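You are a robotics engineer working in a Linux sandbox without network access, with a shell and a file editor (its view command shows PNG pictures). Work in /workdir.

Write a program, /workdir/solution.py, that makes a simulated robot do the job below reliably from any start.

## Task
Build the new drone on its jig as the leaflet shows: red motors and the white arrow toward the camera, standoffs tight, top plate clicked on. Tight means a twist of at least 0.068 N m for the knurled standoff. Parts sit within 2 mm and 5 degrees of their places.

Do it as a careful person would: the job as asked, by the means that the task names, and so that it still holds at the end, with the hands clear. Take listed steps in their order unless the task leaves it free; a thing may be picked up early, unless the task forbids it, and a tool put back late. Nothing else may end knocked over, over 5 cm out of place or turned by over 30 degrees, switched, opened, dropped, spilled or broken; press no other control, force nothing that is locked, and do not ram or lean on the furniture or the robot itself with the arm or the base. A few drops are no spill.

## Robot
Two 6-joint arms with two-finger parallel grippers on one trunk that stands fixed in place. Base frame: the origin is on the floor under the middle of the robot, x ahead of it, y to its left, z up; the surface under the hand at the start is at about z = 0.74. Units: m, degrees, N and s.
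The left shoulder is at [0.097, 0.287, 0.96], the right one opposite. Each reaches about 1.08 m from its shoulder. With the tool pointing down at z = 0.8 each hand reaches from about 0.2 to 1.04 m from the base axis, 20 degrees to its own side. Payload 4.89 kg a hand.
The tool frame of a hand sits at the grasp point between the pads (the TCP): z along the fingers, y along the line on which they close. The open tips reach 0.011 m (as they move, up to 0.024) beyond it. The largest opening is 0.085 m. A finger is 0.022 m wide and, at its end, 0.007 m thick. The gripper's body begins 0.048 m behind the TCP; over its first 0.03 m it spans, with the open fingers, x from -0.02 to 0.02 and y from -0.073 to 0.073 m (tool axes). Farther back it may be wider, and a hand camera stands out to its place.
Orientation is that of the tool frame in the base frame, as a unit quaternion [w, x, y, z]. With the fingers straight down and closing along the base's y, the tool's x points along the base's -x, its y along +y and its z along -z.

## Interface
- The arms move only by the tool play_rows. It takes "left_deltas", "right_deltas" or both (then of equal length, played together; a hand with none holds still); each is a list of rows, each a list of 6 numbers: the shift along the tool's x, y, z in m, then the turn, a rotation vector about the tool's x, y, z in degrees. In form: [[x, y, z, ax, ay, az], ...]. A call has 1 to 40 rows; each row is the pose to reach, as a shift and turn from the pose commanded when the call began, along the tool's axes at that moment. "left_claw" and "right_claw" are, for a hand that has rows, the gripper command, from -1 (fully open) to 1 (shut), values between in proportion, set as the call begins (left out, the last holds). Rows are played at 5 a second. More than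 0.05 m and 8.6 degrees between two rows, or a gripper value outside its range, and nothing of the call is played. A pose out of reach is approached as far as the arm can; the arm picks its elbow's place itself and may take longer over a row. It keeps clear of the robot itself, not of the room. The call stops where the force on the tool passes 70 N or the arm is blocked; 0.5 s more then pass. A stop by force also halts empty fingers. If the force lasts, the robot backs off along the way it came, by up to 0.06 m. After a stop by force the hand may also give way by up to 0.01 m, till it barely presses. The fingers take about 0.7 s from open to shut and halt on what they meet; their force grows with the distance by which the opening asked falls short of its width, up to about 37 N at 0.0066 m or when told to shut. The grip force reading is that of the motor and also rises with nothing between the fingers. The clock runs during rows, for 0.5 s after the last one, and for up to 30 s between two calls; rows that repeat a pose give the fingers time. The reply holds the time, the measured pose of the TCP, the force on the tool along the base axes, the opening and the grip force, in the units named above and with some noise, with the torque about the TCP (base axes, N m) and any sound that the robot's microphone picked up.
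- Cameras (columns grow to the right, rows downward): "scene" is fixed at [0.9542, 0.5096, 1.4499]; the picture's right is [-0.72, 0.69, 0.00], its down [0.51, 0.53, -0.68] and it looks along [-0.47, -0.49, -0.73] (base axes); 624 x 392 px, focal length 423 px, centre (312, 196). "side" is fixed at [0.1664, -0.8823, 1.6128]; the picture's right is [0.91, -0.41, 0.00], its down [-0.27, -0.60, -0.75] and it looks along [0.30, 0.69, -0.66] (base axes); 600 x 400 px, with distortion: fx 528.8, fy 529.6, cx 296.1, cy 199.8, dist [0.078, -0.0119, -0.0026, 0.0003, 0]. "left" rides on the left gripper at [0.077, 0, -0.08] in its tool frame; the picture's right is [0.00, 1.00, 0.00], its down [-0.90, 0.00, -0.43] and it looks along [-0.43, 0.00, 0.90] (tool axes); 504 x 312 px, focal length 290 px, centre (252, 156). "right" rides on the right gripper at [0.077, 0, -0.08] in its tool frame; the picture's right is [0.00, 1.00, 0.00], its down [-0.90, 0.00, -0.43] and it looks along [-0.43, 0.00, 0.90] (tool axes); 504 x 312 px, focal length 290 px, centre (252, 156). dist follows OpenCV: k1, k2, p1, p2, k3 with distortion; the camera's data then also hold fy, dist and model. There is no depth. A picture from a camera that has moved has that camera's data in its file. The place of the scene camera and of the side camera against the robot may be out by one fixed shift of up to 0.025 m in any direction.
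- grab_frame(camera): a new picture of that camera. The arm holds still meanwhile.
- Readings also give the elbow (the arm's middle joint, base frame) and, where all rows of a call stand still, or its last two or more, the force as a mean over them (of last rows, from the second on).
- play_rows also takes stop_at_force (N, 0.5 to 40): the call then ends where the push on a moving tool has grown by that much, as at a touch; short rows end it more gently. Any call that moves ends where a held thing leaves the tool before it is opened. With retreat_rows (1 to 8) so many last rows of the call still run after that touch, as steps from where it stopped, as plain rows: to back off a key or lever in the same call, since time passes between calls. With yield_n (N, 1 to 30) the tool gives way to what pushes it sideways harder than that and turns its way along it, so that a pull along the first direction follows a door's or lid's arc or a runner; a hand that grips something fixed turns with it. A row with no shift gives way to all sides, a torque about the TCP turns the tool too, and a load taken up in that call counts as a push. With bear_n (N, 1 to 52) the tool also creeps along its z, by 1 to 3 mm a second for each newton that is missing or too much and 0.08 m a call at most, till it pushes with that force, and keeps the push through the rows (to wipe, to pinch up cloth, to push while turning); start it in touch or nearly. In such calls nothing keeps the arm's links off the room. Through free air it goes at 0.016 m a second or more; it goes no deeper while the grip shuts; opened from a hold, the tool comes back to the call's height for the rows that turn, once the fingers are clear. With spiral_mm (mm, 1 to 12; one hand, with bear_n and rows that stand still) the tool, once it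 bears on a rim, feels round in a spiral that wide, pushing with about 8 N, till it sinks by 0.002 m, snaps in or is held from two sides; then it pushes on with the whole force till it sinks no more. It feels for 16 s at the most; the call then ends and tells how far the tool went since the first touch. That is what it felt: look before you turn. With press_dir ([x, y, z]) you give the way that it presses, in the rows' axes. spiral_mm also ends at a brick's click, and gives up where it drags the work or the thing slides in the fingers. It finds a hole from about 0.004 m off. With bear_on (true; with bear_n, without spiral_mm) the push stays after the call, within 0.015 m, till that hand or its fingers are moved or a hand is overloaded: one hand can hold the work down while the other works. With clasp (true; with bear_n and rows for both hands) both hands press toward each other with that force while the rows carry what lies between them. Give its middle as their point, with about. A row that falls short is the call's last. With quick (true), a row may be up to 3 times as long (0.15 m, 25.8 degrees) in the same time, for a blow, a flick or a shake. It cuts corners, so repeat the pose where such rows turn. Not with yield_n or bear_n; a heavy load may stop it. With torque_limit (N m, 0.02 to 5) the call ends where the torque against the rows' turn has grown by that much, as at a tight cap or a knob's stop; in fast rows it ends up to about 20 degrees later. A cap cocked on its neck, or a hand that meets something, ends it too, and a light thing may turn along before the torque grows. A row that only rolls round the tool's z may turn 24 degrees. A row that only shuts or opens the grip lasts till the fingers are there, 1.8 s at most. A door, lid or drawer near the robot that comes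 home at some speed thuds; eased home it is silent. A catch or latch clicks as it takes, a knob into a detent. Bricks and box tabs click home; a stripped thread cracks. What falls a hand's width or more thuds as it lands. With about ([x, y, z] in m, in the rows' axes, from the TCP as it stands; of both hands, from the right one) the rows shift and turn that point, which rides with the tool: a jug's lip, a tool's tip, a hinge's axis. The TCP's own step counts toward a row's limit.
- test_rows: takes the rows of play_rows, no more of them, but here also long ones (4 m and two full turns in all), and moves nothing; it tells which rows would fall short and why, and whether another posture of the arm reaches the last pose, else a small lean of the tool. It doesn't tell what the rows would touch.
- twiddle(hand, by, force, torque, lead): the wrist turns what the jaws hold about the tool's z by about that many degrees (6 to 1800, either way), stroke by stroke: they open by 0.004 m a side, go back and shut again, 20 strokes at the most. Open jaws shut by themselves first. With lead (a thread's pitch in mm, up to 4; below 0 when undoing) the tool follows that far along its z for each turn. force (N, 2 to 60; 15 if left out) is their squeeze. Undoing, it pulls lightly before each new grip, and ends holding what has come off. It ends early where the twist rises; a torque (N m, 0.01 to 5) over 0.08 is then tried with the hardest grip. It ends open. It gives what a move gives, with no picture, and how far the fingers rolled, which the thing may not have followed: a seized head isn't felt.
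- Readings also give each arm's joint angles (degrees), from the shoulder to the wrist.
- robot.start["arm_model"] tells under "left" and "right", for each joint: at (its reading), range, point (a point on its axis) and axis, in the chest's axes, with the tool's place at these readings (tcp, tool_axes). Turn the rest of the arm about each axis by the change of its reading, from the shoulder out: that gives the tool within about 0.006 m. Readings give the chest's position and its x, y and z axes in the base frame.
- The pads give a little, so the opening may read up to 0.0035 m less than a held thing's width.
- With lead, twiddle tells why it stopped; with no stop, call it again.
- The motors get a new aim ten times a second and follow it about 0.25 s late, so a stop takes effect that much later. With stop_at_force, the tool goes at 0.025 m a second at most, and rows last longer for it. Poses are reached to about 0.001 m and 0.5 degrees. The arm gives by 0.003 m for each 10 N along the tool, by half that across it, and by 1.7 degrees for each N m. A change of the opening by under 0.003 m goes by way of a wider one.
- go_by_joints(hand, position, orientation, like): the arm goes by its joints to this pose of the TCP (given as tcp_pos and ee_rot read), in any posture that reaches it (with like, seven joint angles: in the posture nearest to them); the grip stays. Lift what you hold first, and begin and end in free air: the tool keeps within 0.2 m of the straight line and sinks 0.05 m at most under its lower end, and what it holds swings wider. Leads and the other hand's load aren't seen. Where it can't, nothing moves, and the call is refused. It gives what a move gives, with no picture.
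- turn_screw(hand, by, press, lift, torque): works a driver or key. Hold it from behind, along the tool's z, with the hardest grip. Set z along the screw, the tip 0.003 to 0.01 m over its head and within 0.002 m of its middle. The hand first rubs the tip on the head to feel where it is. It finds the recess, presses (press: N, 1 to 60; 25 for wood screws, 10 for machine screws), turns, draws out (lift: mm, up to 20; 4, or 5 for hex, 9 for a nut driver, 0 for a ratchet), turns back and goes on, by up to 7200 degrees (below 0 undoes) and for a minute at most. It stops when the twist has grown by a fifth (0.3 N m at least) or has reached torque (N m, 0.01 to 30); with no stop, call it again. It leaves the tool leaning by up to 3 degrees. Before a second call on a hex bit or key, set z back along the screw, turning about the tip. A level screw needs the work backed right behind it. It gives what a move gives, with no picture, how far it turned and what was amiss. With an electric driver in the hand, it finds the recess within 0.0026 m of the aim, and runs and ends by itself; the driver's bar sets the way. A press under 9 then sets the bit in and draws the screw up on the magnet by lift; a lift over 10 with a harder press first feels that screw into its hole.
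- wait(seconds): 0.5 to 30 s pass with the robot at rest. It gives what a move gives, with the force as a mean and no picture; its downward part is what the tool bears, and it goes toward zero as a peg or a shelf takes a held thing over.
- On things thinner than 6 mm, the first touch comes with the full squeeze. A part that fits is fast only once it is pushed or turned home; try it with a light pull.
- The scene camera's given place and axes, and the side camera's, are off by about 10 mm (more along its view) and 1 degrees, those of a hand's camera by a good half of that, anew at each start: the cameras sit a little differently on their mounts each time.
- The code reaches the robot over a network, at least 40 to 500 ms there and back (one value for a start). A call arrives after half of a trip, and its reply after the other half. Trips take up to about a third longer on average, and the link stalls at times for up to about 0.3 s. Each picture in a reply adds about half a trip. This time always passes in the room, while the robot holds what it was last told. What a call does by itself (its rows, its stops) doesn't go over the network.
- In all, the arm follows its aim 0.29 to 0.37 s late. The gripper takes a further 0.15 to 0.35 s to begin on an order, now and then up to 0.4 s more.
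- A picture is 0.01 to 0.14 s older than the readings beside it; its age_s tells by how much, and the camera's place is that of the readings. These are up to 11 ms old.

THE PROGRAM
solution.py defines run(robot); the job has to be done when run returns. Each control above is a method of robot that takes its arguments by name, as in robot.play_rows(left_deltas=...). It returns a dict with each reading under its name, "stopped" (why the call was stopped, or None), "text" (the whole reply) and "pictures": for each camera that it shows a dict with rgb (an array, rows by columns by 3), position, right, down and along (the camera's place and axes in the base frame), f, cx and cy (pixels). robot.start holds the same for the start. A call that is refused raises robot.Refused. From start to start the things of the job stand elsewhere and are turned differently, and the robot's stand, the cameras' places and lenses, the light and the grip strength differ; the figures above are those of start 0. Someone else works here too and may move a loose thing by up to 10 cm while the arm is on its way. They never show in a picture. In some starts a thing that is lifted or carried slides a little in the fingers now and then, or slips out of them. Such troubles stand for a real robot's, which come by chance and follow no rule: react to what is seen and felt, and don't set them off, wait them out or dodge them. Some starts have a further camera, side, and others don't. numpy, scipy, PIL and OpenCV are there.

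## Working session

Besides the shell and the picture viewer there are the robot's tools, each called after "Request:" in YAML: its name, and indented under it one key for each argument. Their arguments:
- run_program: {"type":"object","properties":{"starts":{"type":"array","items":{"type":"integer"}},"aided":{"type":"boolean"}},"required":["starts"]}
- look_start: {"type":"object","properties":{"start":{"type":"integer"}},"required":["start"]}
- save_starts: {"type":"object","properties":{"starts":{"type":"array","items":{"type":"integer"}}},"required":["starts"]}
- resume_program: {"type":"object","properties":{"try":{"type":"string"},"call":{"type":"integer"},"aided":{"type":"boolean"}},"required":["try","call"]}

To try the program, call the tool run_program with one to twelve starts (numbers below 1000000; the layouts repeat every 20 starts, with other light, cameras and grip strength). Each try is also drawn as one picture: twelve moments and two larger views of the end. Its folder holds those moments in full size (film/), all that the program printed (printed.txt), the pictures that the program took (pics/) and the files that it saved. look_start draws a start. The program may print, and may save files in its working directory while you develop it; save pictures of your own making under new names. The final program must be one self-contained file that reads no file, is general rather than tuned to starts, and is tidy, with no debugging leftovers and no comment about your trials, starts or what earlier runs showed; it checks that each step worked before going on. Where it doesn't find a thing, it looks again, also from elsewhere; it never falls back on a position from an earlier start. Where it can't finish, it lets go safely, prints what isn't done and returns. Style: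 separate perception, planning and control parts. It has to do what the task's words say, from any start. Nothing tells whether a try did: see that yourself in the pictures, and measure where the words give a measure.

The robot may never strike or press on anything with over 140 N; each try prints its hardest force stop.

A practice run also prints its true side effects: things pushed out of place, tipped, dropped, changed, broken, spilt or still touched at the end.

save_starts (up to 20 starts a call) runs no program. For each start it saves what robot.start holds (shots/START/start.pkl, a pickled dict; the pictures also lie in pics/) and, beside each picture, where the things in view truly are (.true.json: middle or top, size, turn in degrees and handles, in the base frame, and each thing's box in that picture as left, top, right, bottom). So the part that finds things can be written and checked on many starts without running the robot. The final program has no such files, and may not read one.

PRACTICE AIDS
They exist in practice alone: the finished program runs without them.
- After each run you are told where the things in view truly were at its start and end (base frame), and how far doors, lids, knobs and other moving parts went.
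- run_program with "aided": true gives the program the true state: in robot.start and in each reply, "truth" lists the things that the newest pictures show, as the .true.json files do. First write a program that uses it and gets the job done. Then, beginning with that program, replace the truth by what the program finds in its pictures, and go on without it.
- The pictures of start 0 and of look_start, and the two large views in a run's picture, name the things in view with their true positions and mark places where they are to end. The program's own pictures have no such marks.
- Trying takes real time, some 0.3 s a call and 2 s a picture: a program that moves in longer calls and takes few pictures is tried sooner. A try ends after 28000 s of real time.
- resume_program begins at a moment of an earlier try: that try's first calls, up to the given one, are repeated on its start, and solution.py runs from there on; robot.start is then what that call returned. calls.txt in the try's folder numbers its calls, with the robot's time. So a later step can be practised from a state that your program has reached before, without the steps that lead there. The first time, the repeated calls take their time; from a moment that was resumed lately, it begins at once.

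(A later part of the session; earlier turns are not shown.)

View /workdir/v/a.png

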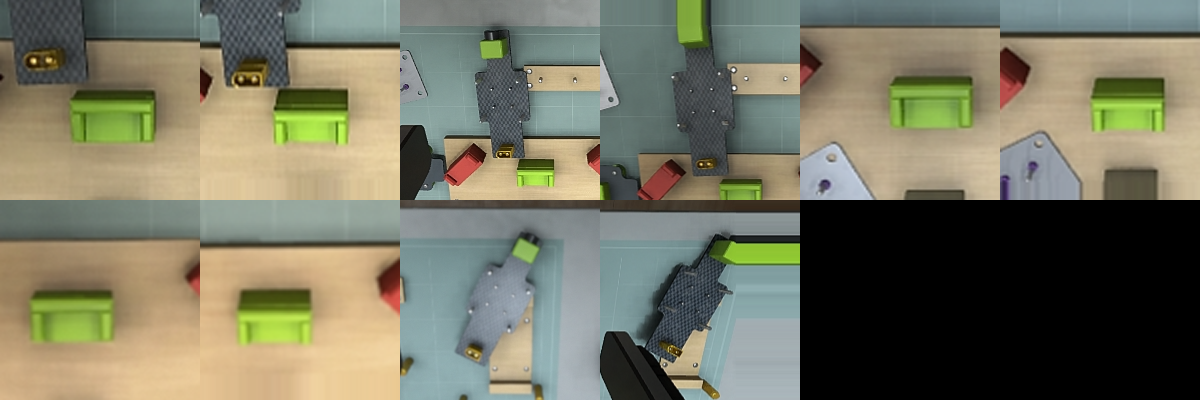

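```bash
cd /workdir; wc -l src/* dev/*; cat dev/build.py
```

```text
  279 src/a_geometry.py
   89 src/a_shapes.py
  148 src/b_fit.py
  152 src/b_jig.py
  127 src/b_parts.py
   74 src/c_kin.py
   76 src/d_control.py
    9 dev/a2_tmp.py
   47 dev/ba.py
   46 dev/ba2.py
   32 dev/base0.py
    4 dev/build.py
   12 dev/cal.pkl
    1 dev/cal003.npy
   44 dev/geo.py
   37 dev/gf.py
   31 dev/jig.pkl
   26 dev/jig2.pkl
   24 dev/jig3.pkl
    6 dev/m1.py
   15 dev/m2.py
   24 dev/m3.py
   59 dev/meas.py
   33 dev/off.py
   19 dev/ortho0.py
    8 dev/parts.pkl
   12 dev/t1.py
   10 dev/t2.py
   22 dev/t3.py
   10 dev/t4.py
   18 dev/t5.py
   16 dev/t6.py
   19 dev/t7.py
    9 dev/u.py
    7 dev/x_common.py
   30 dev/x_small.py
   24 dev/x_survey.py
 1599 total
import sys,glob
def source(): return ''.join(open(f).read() for f in sorted(glob.glob('/workdir/src/*.py')))
if __name__=='__main__':
    open('/workdir/solution.py','w').write(source()+''.join('\n\n'+open('/workdir/dev/'+f).read() for f in sys.argv[1:]))
```

```bash
cd /workdir; cat src/a_geometry.py src/a_shapes.py
```

```text
"""Builds the drone on its jig, in the order that the leaflet shows.

The file has five parts: geometry and the shapes of the things, perception, planning,
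control, and the job itself. Lengths are in millimetres and angles in degrees throughout;
only the Hand class and the pictures convert from and to the robot's metres.
"""
import functools
import itertools

import cv2
import numpy as np
from scipy.spatial.transform import Rotation

# ======================================================================================
# Geometry
# ======================================================================================
UP = np.array([0.0, 0.0, 1.0])


def unit(v):
    return v / np.maximum(np.linalg.norm(v, axis=-1, keepdims=True), 1e-9)


def dot(a, b):
    return (a * b).sum(-1)


def wrap(angle):
    return (angle + 180.0) % 360.0 - 180.0


def frame(place=(0, 0, 0), yaw=0.0, pitch=0.0, roll=0.0):
    pose = np.eye(4)
    pose[:3, :3] = Rotation.from_euler("ZYX", [yaw, pitch, roll], degrees=True).as_matrix()
    pose[:3, 3] = place
    return pose


def screw(shift, turn):
    """The pose with this shift and this rotation vector."""
    pose = frame(shift)
    pose[:3, :3] = Rotation.from_rotvec(turn, degrees=True).as_matrix()
    return pose


def inverse(pose):
    return np.linalg.inv(pose)


def apply(pose, points):
    return np.asarray(points, float) @ pose[:3, :3].T + pose[:3, 3]


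def shifted(pose, shift):
    return frame(shift) @ pose


def raised(pose, height):
    return shifted(pose, UP * height)


def turn_of(pose):
    return Rotation.from_matrix(pose[:3, :3]).as_rotvec(degrees=True)


def yaw_of(pose):
    return np.degrees(np.arctan2(pose[1, 0], pose[0, 0]))


def tilt_of(pose):
    return np.degrees(np.arccos(np.clip(pose[2, 2], -1, 1)))


def gap(a, b):
    """Distance and angle between two poses."""
    step = inverse(a) @ b
    return np.linalg.norm(step[:3, 3]), np.linalg.norm(turn_of(step))


def blend(a, b, share):
    step = inverse(a) @ b
    return a @ screw(step[:3, 3] * share, turn_of(step) * share)


def turned_about(pose, point, turn):
    """The pose turned by a rotation vector (base axes) about a point."""
    return frame(point) @ screw((0, 0, 0), turn) @ frame(-np.asarray(point, float)) @ pose


class Block:
    """An upright prism with rounded corners, of which all shapes are made.

    edges names the edges that pictures show well: t the top rim, b the bottom rim, v the
    upright ones, c creases too (not only outlines). tone is the colour of its top.
    """

    def __init__(self, x, y, length, width, z0, z1, r=0.0, yaw=0.0, bevel=0.0, edges="tbv", tone=None):
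        self.pose = frame((x, y, 0), yaw)
        self.half = np.array([length, width]) / 2
        self.z0, self.z1, self.r, self.bevel, self.edges, self.tone = z0, z1, r, bevel, edges, tone

    def local(self, points):
        return (points - self.pose[:3, 3]) @ self.pose[:3, :3]

    def flat_distance(self, xy):
        q = np.abs(xy) - (self.half - self.r)
        return np.linalg.norm(np.maximum(q, 0), axis=-1) + np.minimum(q.max(-1), 0) - self.r

    def distance(self, points):
        p = self.local(points)
        flat = self.flat_distance(p[..., :2])
        high = np.maximum(self.z0 - p[..., 2], p[..., 2] - self.z1)
        return np.hypot(np.maximum(flat, 0), np.maximum(high, 0)) + np.minimum(np.maximum(flat, high), 0)

    def hides(self, points, eye, margin):
        """Which of the lines from the points to the eye pass within the margin of the block."""
        p, ray = self.local(points), self.local(eye) - self.local(points)
        ray = np.where(np.abs(ray) < 1e-6, 1e-6, ray)
        a = (np.r_[-self.half, self.z0] - margin - p) / ray
        b = (np.r_[self.half, self.z1] + margin - p) / ray
        enter, leave = np.maximum(np.minimum(a, b).max(1), 0), np.minimum(np.maximum(a, b).min(1), 1)
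        hit = enter < leave
        if self.r > 0 and hit.any():
            along = enter[hit, None] + (leave - enter)[hit, None] * np.linspace(0, 1, 7)
            passing = p[hit, None, :2] + along[..., None] * ray[hit, None, :2]
            hit[hit] = self.flat_distance(passing).min(1) < margin
        return hit

    def outline(self, spacing):
        """Points on the outline at z = 0 and its outward normals there."""
        points, normals = [], []
        core = self.half - self.r
        for side in range(4):
            out = np.array([np.cos(side * np.pi / 2), np.sin(side * np.pi / 2), 0])
            along = np.cross(UP, out)
            depth, reach = core[side % 2], core[1 - side % 2]
            for share in spread(2 * reach, spacing):
                points.append(out * (depth + self.r) + along * reach * (2 * share - 1))
                normals.append(out)
            for share in spread(self.r * np.pi / 2, min(spacing, self.r) if self.r > 0.9 else spacing):
                normals.append(out * np.cos(share * np.pi / 2) + along * np.sin(share * np.pi / 2))
                points.append(out * depth + along * reach + normals[-1] * self.r)
        return apply(self.pose, points), np.array(normals) @ self.pose[:3, :3].T

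    def skin(self, spacing):
        """Points all over the surface."""
        xs, ys, zs = (np.linspace(low, high, int((high - low) / spacing) + 2)
                      for low, high in zip([*-self.half, self.z0], [*self.half, self.z1]))
        grid = np.array(list(itertools.product(xs, ys)))
        core = np.clip(grid, self.r - self.half, self.half - self.r)
        rim = (self.flat_distance(grid) > -1e-6)[:, None]
        grid = np.where(rim & (self.r > 0), core + unit(grid - core) * self.r, grid)
        layers = [np.c_[layer, np.full(len(layer), z)] for z in zs for layer in [grid if z in (zs[0], zs[-1]) else grid[rim[:, 0]]]]
        return apply(self.pose, np.vstack(layers))

    def edge_samples(self, spacing):
        """Rows of: core point, the two faces' normals, radius, crease flag, way to the twin rim."""
        points, normals = self.outline(spacing)
        crease, thick = "c" in self.edges, self.z1 - self.z0
        rows = []
        for p, n in zip(points, normals):
            if "t" in self.edges:
                rows.append([*(p - n * self.bevel + UP * (self.z1 - self.bevel)), *UP, *n, self.bevel, crease, -thick])
            if "b" in self.edges:
                rows.append([*(p + UP * self.z0), *-UP, *n, 0, False, thick])
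        if "v" in self.edges:
            for (sx, sy), share in itertools.product(CORNERS, spread(thick - self.bevel, spacing)):
                core = apply(self.pose, [*((self.half - self.r) * (sx, sy)), self.z0 + share * (thick - self.bevel)])
                rows.append([*core, *self.pose[:3, 0] * sx, *self.pose[:3, 1] * sy, self.r, crease and self.r < 1, 0])
        return np.array(rows, float).reshape(-1, 12)


CORNERS = [(1, 1), (-1, 1), (-1, -1), (1, -1)]


def spread(length, spacing):
    count = int(round(length / spacing + 0.013))
    return (np.arange(count) + 0.5) / max(count, 1)


def disc(x, y, diameter, z0, z1, **looks):
    return Block(x, y, diameter, diameter, z0, z1, r=diameter / 2, **looks)


def ring(x, y, diameter, z):
    """A round hole or mark in a level face."""
    angles = np.linspace(0, 2 * np.pi, int(np.clip(diameter * 3.3, 10, 20)), endpoint=False)
    out = np.c_[np.cos(angles), np.sin(angles), 0 * angles]
    return mark_rows(np.array([x, y, z]) + out * diameter / 2, out)


def painted(corners, z, spacing=1.0):
    """A polygon drawn on a level face."""
    corners = np.c_[corners, np.full(len(corners), z)]
    points, normals = [], []
    for a, b in zip(corners, np.roll(corners, -1, 0)):
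        for share in spread(np.linalg.norm(b - a), spacing):
            points.append(a + (b - a) * share)
            normals.append(unit(np.cross(b - a, UP)))
    return mark_rows(np.array(points), np.array(normals))


def mark_rows(points, normals):
    return np.array([[*p, *UP, *n, 0, 2, 0] for p, n in zip(points, normals)], float)


class Shape:
    """A rigid thing: blocks, and the holes and marks on them."""

    def __init__(self, name, blocks, marks=(), spacing=1.5, skin_spacing=4):
        self.name, self.blocks = name, blocks
        rows, owners = [], []
        for number, block in enumerate(blocks):
            own = block.edge_samples(spacing)
            on_edge = own[:, :3] + unit(own[:, 3:6] + own[:, 6:9]) * own[:, 9:10] + own[:, 6:9] * 0.7
            for other in blocks:
                if other is not block and len(own):
                    keep = other.distance(on_edge + own[:, 3:6] * -0.2) > 0.1
                    own, on_edge = own[keep], on_edge[keep]
            rows.append(own)
            owners += [number] * len(own)
        for number, mark in enumerate(marks):
            rows.append(mark)
            owners += [len(blocks) + number] * len(mark)
        self.rows, self.owner = np.vstack(rows), np.array(owners)
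        self.skin = np.vstack([block.skin(skin_spacing) for block in blocks])
        low, high = self.skin.min(0), self.skin.max(0)
        self.middle, self.radius = (low + high) / 2, np.linalg.norm(high - low) / 2
        self.bounds = Block(*self.middle[:2], *(high - low)[:2] + 1, low[2], high[2])

    def distance(self, points):
        return np.min([block.distance(points) for block in self.blocks], axis=0)

    def hides(self, points, eye, margin):
        hidden = self.bounds.hides(points, eye, margin)
        if hidden.any():
            hidden[hidden] = np.any([block.hides(points[hidden], eye, margin) for block in self.blocks], axis=0)
        return hidden

    def hides_own(self, points, owners, eye):
        hidden = np.zeros(len(points), bool)
        for number, block in enumerate(self.blocks):
            hidden |= block.hides(points, eye, -0.05) & (owners != number)
        return hidden

    def edges_from(self, eye):
        """All edge samples as seen from an eye: points, tangents, outward normals, shown or not."""
        core, face_a, face_b, radius, kind = (self.rows[:, s] for s in (np.s_[:3], np.s_[3:6], np.s_[6:9], np.s_[9:10], 10))
        points = core
        for _ in range(2):
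            sight = unit(eye - points)
            a, b = dot(face_a, sight), dot(face_b, sight)
            outline = (a > 0) != (b > 0)
            out = unit(np.where(outline[:, None], face_a * np.abs(b)[:, None] + face_b * np.abs(a)[:, None], face_a + face_b))
            points = core + out * radius
        shown = np.where(kind == 2, a > 0.3, outline | ((kind == 1) & (a > 0) & (b > 0)))
        out = np.where((outline & (kind != 2))[:, None], out, face_b)
        return points, np.cross(face_a, face_b), out, shown


class Thing:
    """A shape at a pose in the base frame."""

    def __init__(self, shape, pose):
        self.shape, self.pose = shape, pose

    @property
    def middle(self):
        return apply(self.pose, self.shape.middle)

    def distance(self, points):
        return self.shape.distance(apply(inverse(self.pose), points))


def support_height(point, things, table):
    """The height of the level surface under a point."""
    tops = [thing.pose[2, 3] + block.z1 for thing in things for block in thing.shape.blocks
            if block.flat_distance(block.local(apply(inverse(thing.pose), point))[:2]) < 0]
    return max(tops, default=table)


# ======================================================================================
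# Shapes. A part's z = 0 is its underside. The jig's x points from the camera to the tail.
# ======================================================================================
TABLE, LEAFLET_WIDTH = 740.0, 420.0
STUD, POST, MOTOR = 21.2, 10.0, 113.1
BOARD_TOP, SEAT, PLATE, BAR, CLAMP = 7.9, 23.4, 2.6, 4.0, 2.0


def jig_shape():
    blocks = [Block(0, 0, 207.3, 207.3, 0.2, BOARD_TOP, edges="tbvc"),
              Block(0, 0, 31.4, 31.4, BOARD_TOP, SEAT, edges="tbvc")]
    wall = dict(r=0.5, bevel=2.7, edges="t")
    for end, width in ((-1, 39.7), (1, 48.8)):
        blocks += [Block(end * 67.4, 0, 22.2, width, BOARD_TOP, SEAT, edges="tbvc"),
                   Block(end * 76.2, 0, 4.6, width, SEAT, 30.3, **wall)]
        blocks += [Block(end * 68.6, side * (width - 4.6) / 2, 19.8, 4.6, SEAT, 30.3, **wall) for side in (-1, 1)]
    for yaw in (45, 135, -135, -45):
        turn = frame(yaw=yaw)
        blocks.append(Block(*apply(turn, (110.1, 0, 0))[:2], 19.6, 41.3, BOARD_TOP, SEAT + PLATE, yaw=yaw, edges="tbvc"))
        blocks += [Block(*apply(turn, (111.8, side * 18.3, 0))[:2], 13.8, 4.6, SEAT + PLATE, 31.7, yaw=yaw, **wall) for side in (-1, 1)]
    return Shape("jig", blocks, [ring(sx * 20, sy * 96, 6.8, 8.1) for sx, sy in CORNERS], spacing=3)


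def bottom_shape():
    blocks = [Block(0, 0, 56.2, 56.2, 0, PLATE, r=4.5), Block(-36.2, 0, 72.4, 26.2, 0, PLATE, r=2.5),
              Block(36.2, 0, 72.4, 35.8, 0, PLATE, r=2.5), Block(-56.5, 0, 18.2, 21.8, PLATE, 24.4, r=2, bevel=2),
              Block(58.2, 0.5, 7.9, 15.2, PLATE, 17.5, r=1.5), Block(-69, 0, 8, 13, 7, 20, edges="")]
    blocks += [disc(sx * STUD, sy * STUD, 3.9, PLATE, 17.6, bevel=0.8, edges="tv") for sx, sy in CORNERS]
    blocks += [disc(sx * POST, sy * POST, 2.7, PLATE, 5.5, edges="") for sx, sy in CORNERS]
    return Shape("bottom plate", blocks)


def arm_shape(name):
    blocks = [Block(60.5, 0, 105, 13, 0, BAR, r=1.8), disc(MOTOR, 0, 29, 0, BAR),
              disc(MOTOR, 0, 27.3, BAR, 24.6, bevel=1.6, edges="tv"), disc(MOTOR, 0, 4.9, 24.6, 38.5, bevel=0.5, edges="tv"),
              Block(74.4, 0, 11.1, 13, BAR, 6, edges="t")]
    return Shape(name, blocks, [ring(14.1, 0, 3.3, BAR), ring(30, 0, 4.4, BAR)])


def clamp_shape():
    blocks = [Block(0, 0, 56, 56, 0, CLAMP, r=4.3, edges="tc")]
    blocks += [disc(sx * POST, sy * POST, 5.1, CLAMP, 4.3) for sx, sy in CORNERS]
    blocks += [disc(sx * POST, sy * POST, 2.8, 4.3, 13.5, bevel=0.6, edges="tv") for sx, sy in CORNERS]
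    return Shape("clamp plate", blocks, [ring(sx * STUD, sy * STUD, 4.7, CLAMP) for sx, sy in CORNERS])


def controller_shape():
    blocks = [Block(0, 0, 28, 28, 9.2, 10.6, r=2.6, edges="tc"), Block(0, 0, 28, 28, 0, 1.6, r=2.6, edges="b"),
              Block(0, 0, 26, 26, 1.6, 9.2, edges="")]
    arrow = [(-12.3, 0), (-1.85, -7.35), (-1.85, -2.65), (10.25, -2.65), (10.25, 2.65), (-1.85, 2.65), (-1.85, 7.35)]
    return Shape("flight controller", blocks, [painted(arrow, 10.6)] + [ring(sx * POST, sy * POST, 3.8, 10.6) for sx, sy in CORNERS])


def top_shape():
    blocks = [Block(0, 0, 56, 55.8, 7.2, 8.9, r=5.5), Block(0, 0, 86.2, 29.8, 7.2, 8.9, r=3.5),
              Block(0, 0, 29.7, 22.9, 8.9, 23, r=2, bevel=2)]
    blocks += [disc(sx * STUD, sy * STUD, 15, 0.4, 7.2, edges="bv") for sx, sy in CORNERS]
    return Shape("top plate", blocks)


def tip_reach(width):
    """How far the finger tips reach beyond the TCP at this opening."""
    return np.sqrt(57.5 ** 2 - (width / 2 - 5.7) ** 2) - 33


@functools.cache
def finger_shape(width):
    tip, blocks = tip_reach(width), []
    for side in (-1, 1):
        blocks += [Block(0, side * (width / 2 + 3.75), 22, 7.5, tip - 38, tip, edges=""),
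                   Block(0, side * (width / 2 + 10), 17, 7, tip - 38, tip - 5, edges=""),
                   Block(0, side * (width / 2 + 14), 39, 34, tip - 60, tip - 37, edges="")]
    return Shape("fingers", blocks)


NOMINAL_MOUNT = frame((77, 0, -80), pitch=-25.5) @ frame(yaw=90)
JIG, BOTTOM, CLAMP_PLATE, CONTROLLER, TOP = jig_shape(), bottom_shape(), clamp_shape(), controller_shape(), top_shape()
RED_ARM, BLUE_ARM = arm_shape("red motor arm"), arm_shape("blue motor arm")
STANDOFF = Shape("standoff", [disc(0, 0, 9.9, 0, 24, bevel=1.5)], spacing=1.0)
CAMERA_BOX = Shape("camera box", [Block(0, 0, 47.6, 47.6, 0, 20, edges="tbvc")], spacing=3)

# The holders that belong to the jig, in its frame.
HOLDERS = [Shape("rack", [Block(-175, 60, 27.5, 143.5, 0, 5.7, edges="tbvc")]
                 + [disc(-175, y, 3.5, 5.7, 14, edges="tv") for y in (6, 42, 78, 114)], spacing=3),
           Shape("stand", [Block(-110, 245, 123.8, 47.6, 0, 3, edges="tbvc")]
                 + [Block(x, 245, 11.6, 47.6, 3, 11.8, edges="tvc") for x in (-160, -60)], spacing=3),
           Shape("block", [Block(-160, -245, 31.4, 31.4, 0, 11.8, edges="tbvc")], spacing=3)]
```

```bash
cd /workdir; cat src/b_fit.py src/b_jig.py
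```

```text
# ======================================================================================
# Perception
# ======================================================================================
class View:
    """One picture of a hand's camera, with the pose of the tool when it was taken."""

    def __init__(self, picture, tool, mount, width):
        self.rgb, self.tool, self.mount = picture["rgb"], tool, mount
        self.f, self.centre = picture["f"], np.array([picture["cx"], picture["cy"]]) - 0.5
        self.size = np.array(self.rgb.shape[1::-1])
        self.fingers, self.masks = finger_shape(round(width)), {}
        smooth = cv2.GaussianBlur(self.rgb.astype(np.float32), (0, 0), 0.6)
        self.slopes = [cv2.Scharr(smooth, cv2.CV_32F, *order) / 32 for order in ((1, 0), (0, 1))]

    @property
    def camera(self):
        return self.tool @ self.mount.pose

    @property
    def balanced(self):
        """The picture without the camera's colour cast."""
        return cv2.GaussianBlur(self.rgb.astype(np.float32), (0, 0), 0.6) * np.float32(self.mount.gains)

    def project(self, points):
        p = apply(inverse(self.camera), points)
        return p[..., :2] / np.maximum(p[..., 2:], 1.0) * self.f + self.centre

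    def rays(self, pixels):
        flat = (np.asarray(pixels, float) - self.centre) / self.f
        return np.concatenate([flat, np.ones_like(flat[..., :1])], -1) @ self.camera[:3, :3].T

    def on_level(self, pixels, z):
        rays, eye = self.rays(pixels), self.camera[:3, 3]
        return eye + rays * ((z - eye[2]) / rays[..., 2:])

    def shows(self, points, others=(), border=3):
        """Which points lie in the picture, not behind the fingers or the other things."""
        pixels = self.project(points)
        free = ((pixels > border) & (pixels < self.size - 1 - border)).all(-1)
        for shape, pose, margin in [(self.fingers, self.tool, 0.8)] + [(t.shape, t.pose, 0.0) for t in others]:
            if free.any():
                back = inverse(pose)
                free[free] = ~shape.hides(apply(back, points[free]), apply(back, self.camera[:3, 3]), margin)
        return free

    def edge_maps(self):
        """For eight directions of the normal, how near each pixel is to such an edge (0 to 1)."""
        maps = []
        for angle in np.arange(8) * np.pi / 8:
            c, s = np.float32(np.cos(angle)), np.float32(np.sin(angle))
            across = np.linalg.norm(self.slopes[0] * c + self.slopes[1] * s, axis=2)
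            along = np.linalg.norm(self.slopes[0] * s - self.slopes[1] * c, axis=2)
            strength = np.clip((across - 2 * along - 2) / 10, 0, 1)
            maps.append(cv2.GaussianBlur(cv2.dilate(strength, np.ones((3, 3))), (0, 0), 1.2))
        return (np.array(maps) * 255).astype(np.uint8)

    def nearest_edges(self, pixels, normals, reach):
        """For each pixel, the offset along its normal of the best edge within reach, and its strength."""
        offsets = np.arange(-reach - 0.5, reach + 0.6, 0.5)
        grid = (pixels[:, None] + offsets[None, :, None] * normals[:, None]).astype(np.float32)
        gx, gy = (cv2.remap(s, grid, None, cv2.INTER_CUBIC) for s in self.slopes)
        nx, ny = normals[:, 0, None, None], normals[:, 1, None, None]
        across, along = np.linalg.norm(gx * nx + gy * ny, axis=2), np.linalg.norm(gx * ny - gy * nx, axis=2)
        middle = across[:, 1:-1]
        peak = (middle >= across[:, :-2]) & (middle > across[:, 2:]) & (middle > 1.5 * along[:, 1:-1])
        best = np.argmax(peak * np.sqrt(middle) * np.exp(-(offsets[1:-1] / reach) ** 2), axis=1)
        row = np.arange(len(best))
        before, at, after = (across[row, best + k] for k in range(3))
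        fine = 0.25 * (after - before) / np.maximum(2 * at - before - after, 1e-6)
        return offsets[best + 1] + np.clip(fine, -0.25, 0.25), at * peak[row, best]


class Mount:
    """Where a camera sits on its hand, and the gains that take its colour cast away."""

    def __init__(self):
        self.pose, self.gains = NOMINAL_MOUNT.copy(), np.ones(3)


def visible_edges(shape, pose, view, others=()):
    """The shape's edge samples that the view shows: indices, points, pixels, normals, trust."""
    eye = apply(inverse(pose), view.camera[:3, 3])
    points, tangents, out, shown = shape.edges_from(eye)
    outside = points + 0.15 * np.c_[out[:, :2], np.abs(out[:, 2])]
    shown[shown] = ~shape.hides_own(outside[shown], shape.owner[shown], eye)
    world = apply(pose, points)
    shown[shown] = view.shows(world[shown], others)
    index = np.flatnonzero(shown)
    world, pixels = world[index], view.project(world[index])

    def image_step(vectors):
        return view.project(world + vectors @ pose[:3, :3].T) - pixels

    along = unit(image_step(tangents[index] * 0.1))
    normals = np.c_[along[:, 1], -along[:, 0]]
    normals *= np.where(dot(normals, image_step(out[index] * 0.1)) < 0, -1, 1)[:, None]
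    # The two rims of a thin plate blur into each other when they are a pixel or two apart.
    twin = np.abs(dot(image_step(shape.rows[index, 11:12] * UP), normals))
    side_shows = dot(shape.rows[index, 6:9], eye - points[index]) > 0
    trust = np.where(side_shows & (twin > 0.6) & (twin < 3), 0.25, 1.0)
    return index, world, pixels, normals, trust


def edge_equations(shape, pose, view, reach, others=()):
    """Matches the shape's edges in one view: points, pixels per mm of each, offsets, weights."""
    index, world, pixels, normals, trust = visible_edges(shape, pose, view, others)
    if not len(index):
        return index, world, world, trust, trust
    offsets, strength = view.nearest_edges(pixels, normals, reach)
    camera = view.camera
    p = apply(inverse(camera), world)
    gain = np.c_[normals, -dot(normals, p[:, :2]) / p[:, 2]] * (view.f / p[:, 2:])
    return index, world, gain @ camera[:3, :3].T, offsets, trust * np.clip((strength - 2) / 8, 0, 1)


def pose_rows(world, gain, pivot):
    """How a shift, and a turn about the pivot, move each matched edge in the picture."""
    return np.c_[gain, np.radians(np.cross(world - pivot, gain))]


def robust(offsets, scale):
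    return 1 / (1 + (offsets / scale) ** 2) ** 2


def fit_pose(shape, pose, views, reaches=(5, 4, 3, 2, 2, 2), others=(), firmness=None):
    """Moves the shape till its edges lie on those in the views.

    firmness gives, for the shifts and turns along the base axes, how far (mm, degrees) the
    first pose may be out.
    """
    first = pose
    middle = shape.rows[:, :3].mean(0)
    prior = np.diag(1 / np.square(firmness if firmness is not None else [30, 30, 30, 30, 30, 30], dtype=float))
    for reach in reaches:
        pivot = apply(pose, middle)
        found = [edge_equations(shape, pose, view, reach, others) for view in views]
        world, gain, offsets, weights = (np.concatenate([f[k] for f in found]) for k in range(1, 5))
        rows = pose_rows(world, gain, pivot)
        drift = np.r_[pivot - apply(first, middle), turn_of(pose @ inverse(first))]
        step = np.zeros(6)
        for scale in (reach, reach / 2, reach / 3):
            weighted = rows.T * (weights * robust(offsets - rows @ step, scale))
            step = np.linalg.solve(weighted @ rows + prior + np.eye(6) * 0.02, weighted @ offsets - prior @ drift)
        pose = shifted(turned_about(pose, pivot, step[3:]), step[:3])
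    return pose


def agreement(shape, pose, views, others=()):
    """The share of the shape's edges in sight that the pictures bear out, and how many are in sight."""
    found = [edge_equations(shape, pose, view, 2, others) for view in views]
    offsets, weights = (np.concatenate([f[k] for f in found]) for k in (3, 4))
    return float(np.mean(np.minimum(weights * 4, 1) * robust(offsets, 1.4))) if len(offsets) else 0.0, len(offsets)


# For each colour: ranges of hue (degrees), each with the least saturation and brightness.
COLOURS = {"red": [(335, 14, 0.4, 30)], "blue": [(205, 260, 0.36, 20)], "lime": [(66, 100, 0.45, 50)],
           "brass": [(39, 68, 0.42, 50), (33, 39, 0.58, 60)], "orange": [(18, 38, 0.68, 60)]}


def round_kernel(size):
    return cv2.getStructuringElement(cv2.MORPH_ELLIPSE, (int(size) | 1,) * 2)


def colour_mask(view, colour):
    """The pixels of a colour. The purple spacers are joined into one patch; white is white on green."""
    picture, per_mm = view.balanced, view.f / (view.camera[2, 3] - TABLE)
    hsv = cv2.cvtColor(picture, cv2.COLOR_RGB2HSV)
    red, green, blue = cv2.split(picture)
    if colour == "purple":
        purple = np.minimum(red + 12, blue) - green
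        dots = (purple - cv2.GaussianBlur(np.maximum(purple, 0), (0, 0), 4 * per_mm) > 6) & (purple > 9)
        dots &= green < cv2.GaussianBlur(green, (0, 0), 4 * per_mm) - 10
        return cv2.dilate(dots.astype(np.uint8), round_kernel(24 * per_mm))
    if colour == "white":
        least = picture.min(2)
        bright = cv2.morphologyEx(least, cv2.MORPH_TOPHAT, round_kernel(15 * per_mm)) > 0.3 * least
        return (bright & (hsv[..., 1] < 0.2) & (cv2.GaussianBlur(green - red, (0, 0), 7 * per_mm) > 5)).astype(np.uint8)
    mask = np.any([((hsv[..., 0] - low) % 360 < (high - low) % 360) & (hsv[..., 1:] > least).all(-1)
                   for low, high, *least in COLOURS[colour]], axis=0).astype(np.uint8)
    if colour != "brass":
        mask = cv2.morphologyEx(mask, cv2.MORPH_CLOSE, round_kernel(7 * per_mm))
    mask = cv2.drawContours(mask, cv2.findContours(mask, cv2.RETR_EXTERNAL, cv2.CHAIN_APPROX_SIMPLE)[0], -1, 1, -1)
    return cv2.morphologyEx(mask, cv2.MORPH_OPEN, round_kernel(3 * per_mm))


def spots(view, colour, z, least, most):
    """The middles of the patches of a colour, taken to lie at height z, with an area (mm2) in the given range."""
    _, _, stats, middles = cv2.connectedComponentsWithStats(colour_mask(view, colour))
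    points = view.on_level(middles[1:], z)
    depths = apply(inverse(view.camera), points)[:, 2]
    areas = stats[1:, cv2.CC_STAT_AREA] * (depths / view.f) ** 2
    return points[(depths > 0) & (areas > least) & (areas < most)]


def find_jig(view):
    """The jig's pose from its green cradle and its two red ones, or None."""
    best, best_score = None, 0.4
    reds, greens = spots(view, "red", TABLE + 27, 250, 2000), spots(view, "lime", TABLE + 27, 250, 2000)
    for (left, right), green in itertools.product(itertools.permutations(reds, 2), greens):
        across = left - right
        pose = frame((left + right) / 2 * (1, 1, 0) + UP * TABLE, np.degrees(np.arctan2(-across[0], across[1])))
        pose = pose @ frame((79, 0, 0))
        if abs(np.linalg.norm(across) - 158) < 15 and np.linalg.norm(apply(pose, (-69, 0, 27)) - green) < 12:
            pose = fit_pose(JIG, pose, [view], (7, 5, 3, 2), firmness=(30, 30, 30, 1, 1, 10))
            score, _ = agreement(JIG, pose, [view])
            if score > best_score:
                best, best_score = frame(pose[:3, 3], yaw_of(pose)), score
    return best


def calibrate(jig, views):
    """Fits the jig's pose and the cameras' mounts together. Returns the jig's pose."""
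    mounts = list({id(view.mount): view.mount for view in views}.values())
    for view in views:
        view.jig_hint = fit_pose(JIG, jig, [view], (14, 10, 7, 5, 3), firmness=(20, 20, 20, 1, 1, 2))
    slack = np.r_[100, 100, 100, 0.02, 0.02, 100, np.tile([10, 10, 10, 1, 1, 1], len(mounts))]
    for reach in (0, 3, 2, 2, 2):
        rows, offsets, weights = [], [], []
        for view in views:
            seen = jig if reach else view.jig_hint
            _, world, gain, offset, weight = edge_equations(JIG, seen, view, reach or 2)
            offset = offset + dot(gain, world - apply(jig @ inverse(seen), world))
            row, camera = np.zeros((len(world), len(slack))), view.camera
            own, first = -pose_rows(world, gain, camera[:3, 3]), 6 + 6 * mounts.index(view.mount)
            row[:, :6] = pose_rows(world, gain, jig[:3, 3])
            row[:, first:first + 6] = np.c_[own[:, :3] @ camera[:3, :3], own[:, 3:] @ camera[:3, :3]]
            rows, offsets, weights = rows + [row], offsets + [offset], weights + [weight]
        rows, offsets, weights = (np.concatenate(part) for part in (rows, offsets, weights))
        step = np.zeros(len(slack))
        for scale in (2, 1, 0.7) if reach else (30, 8, 4, 2, 1):
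            weighted = rows.T * (weights * robust(offsets - rows @ step, scale))
            step = np.linalg.solve(weighted @ rows + np.diag(slack ** -2), weighted @ offsets)
        jig = frame(jig[:3, 3] + step[:3], yaw_of(jig) + step[5])
        for mount, change in zip(mounts, step[6:].reshape(-1, 6)):
            mount.pose = mount.pose @ screw(change[:3], change[3:])
    return jig


def balance_colours(jig, views):
    """Sets the gains of the views' camera so that the jig's white block comes out grey."""
    points = apply(jig, [(x, y, SEAT) for x in range(-12, 13, 4) for y in range(-12, 13, 4)])
    pixels = [np.round(view.project(points[view.shows(points)])).astype(int) for view in views]
    colours = np.vstack([view.rgb[p[:, 1], p[:, 0]] for view, p in zip(views, pixels)]).astype(float)
    colours = colours[colours.max(1) < 250]
    if len(colours) > 20:
        white = np.median(colours, axis=0)
        views[0].mount.gains = white.mean() / white


def find_holders(jig, views):
    """Those of the jig's holders that the pictures show beside it."""
    return [Thing(shape, jig) for shape in HOLDERS if agreement(shape, jig, views)[0] > 0.2]


def find_slopes(views, table):
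    """Leaflets and other tall printed things, as boards fitted to features seen in two pictures."""
    sift, matcher, points = cv2.SIFT_create(contrastThreshold=0.02), cv2.BFMatcher(), [np.zeros((0, 3))]
    features = [(view, *sift.detectAndCompute(cv2.cvtColor(view.rgb, cv2.COLOR_RGB2GRAY), None)) for view in views]
    for (one, keys_one, looks_one), (two, keys_two, looks_two) in itertools.combinations(features, 2):
        start, base = one.camera[:3, 3], (two.camera - one.camera)[:3, 3]
        if min(len(keys_one), len(keys_two)) < 2 or not 50 < np.linalg.norm(base) < 280:
            continue
        pairs = [m for m, n in matcher.knnMatch(looks_one, looks_two, k=2) if m.distance < 0.75 * n.distance]
        a = unit(one.rays(np.reshape([keys_one[m.queryIdx].pt for m in pairs], (-1, 2))))
        b = unit(two.rays(np.reshape([keys_two[m.trainIdx].pt for m in pairs], (-1, 2))))
        normal = np.cross(a, b)
        depth = dot(np.cross(base, b), normal) / np.maximum(dot(normal, normal), 1e-9)
        sound = (np.abs(unit(normal) @ base) < 1.5) & (dot(normal, normal) > 0.02) & (depth > 100)
        points.append((start + a * depth[:, None])[sound])
    points = np.vstack(points)
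    points = points[(points[:, 2] > table + 25) & (points[:, 2] < table + 260)]
    boards, chance = [], np.random.default_rng(0)
    while len(points) >= 12:
        trios = points[chance.integers(len(points), size=(1500, 3))]
        normals = unit(np.cross(trios[:, 1] - trios[:, 0], trios[:, 2] - trios[:, 0]))
        near = (np.abs(normals @ points.T - dot(normals, trios[:, 0])[:, None]) < 2.5)
        near &= ((np.abs(normals[:, 2]) > 0.25) & (np.abs(normals[:, 2]) < 0.75))[:, None]
        inside = near[near.sum(1).argmax()]
        if inside.sum() < 12:
            break
        boards.append(board_through(points[inside], table))
        points = points[boards[-1].distance(points) > 12]
    return boards


def board_through(points, table):
    """A leaning board that stands on the table and reaches well beyond the points on its face."""
    middle = points.mean(0)
    normal = np.linalg.svd(points - middle, full_matrices=False)[2][2]
    normal = normal * np.sign(normal[2])
    along = unit(np.cross(UP, normal))
    rise = np.cross(normal, along)
    pose = frame(middle - rise * (middle[2] - table) / rise[2])
    pose[:3, :3] = np.c_[along, rise, normal]
    low, high = np.percentile((points - middle) @ along, (1, 99))
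    width = max(high - low + 120, 2 * LEAFLET_WIDTH - (high - low))
    return Thing(Shape("leaflet", [Block((low + high) / 2, 150, width, 300, -40, 0, edges="")], skin_spacing=25), pose)
```

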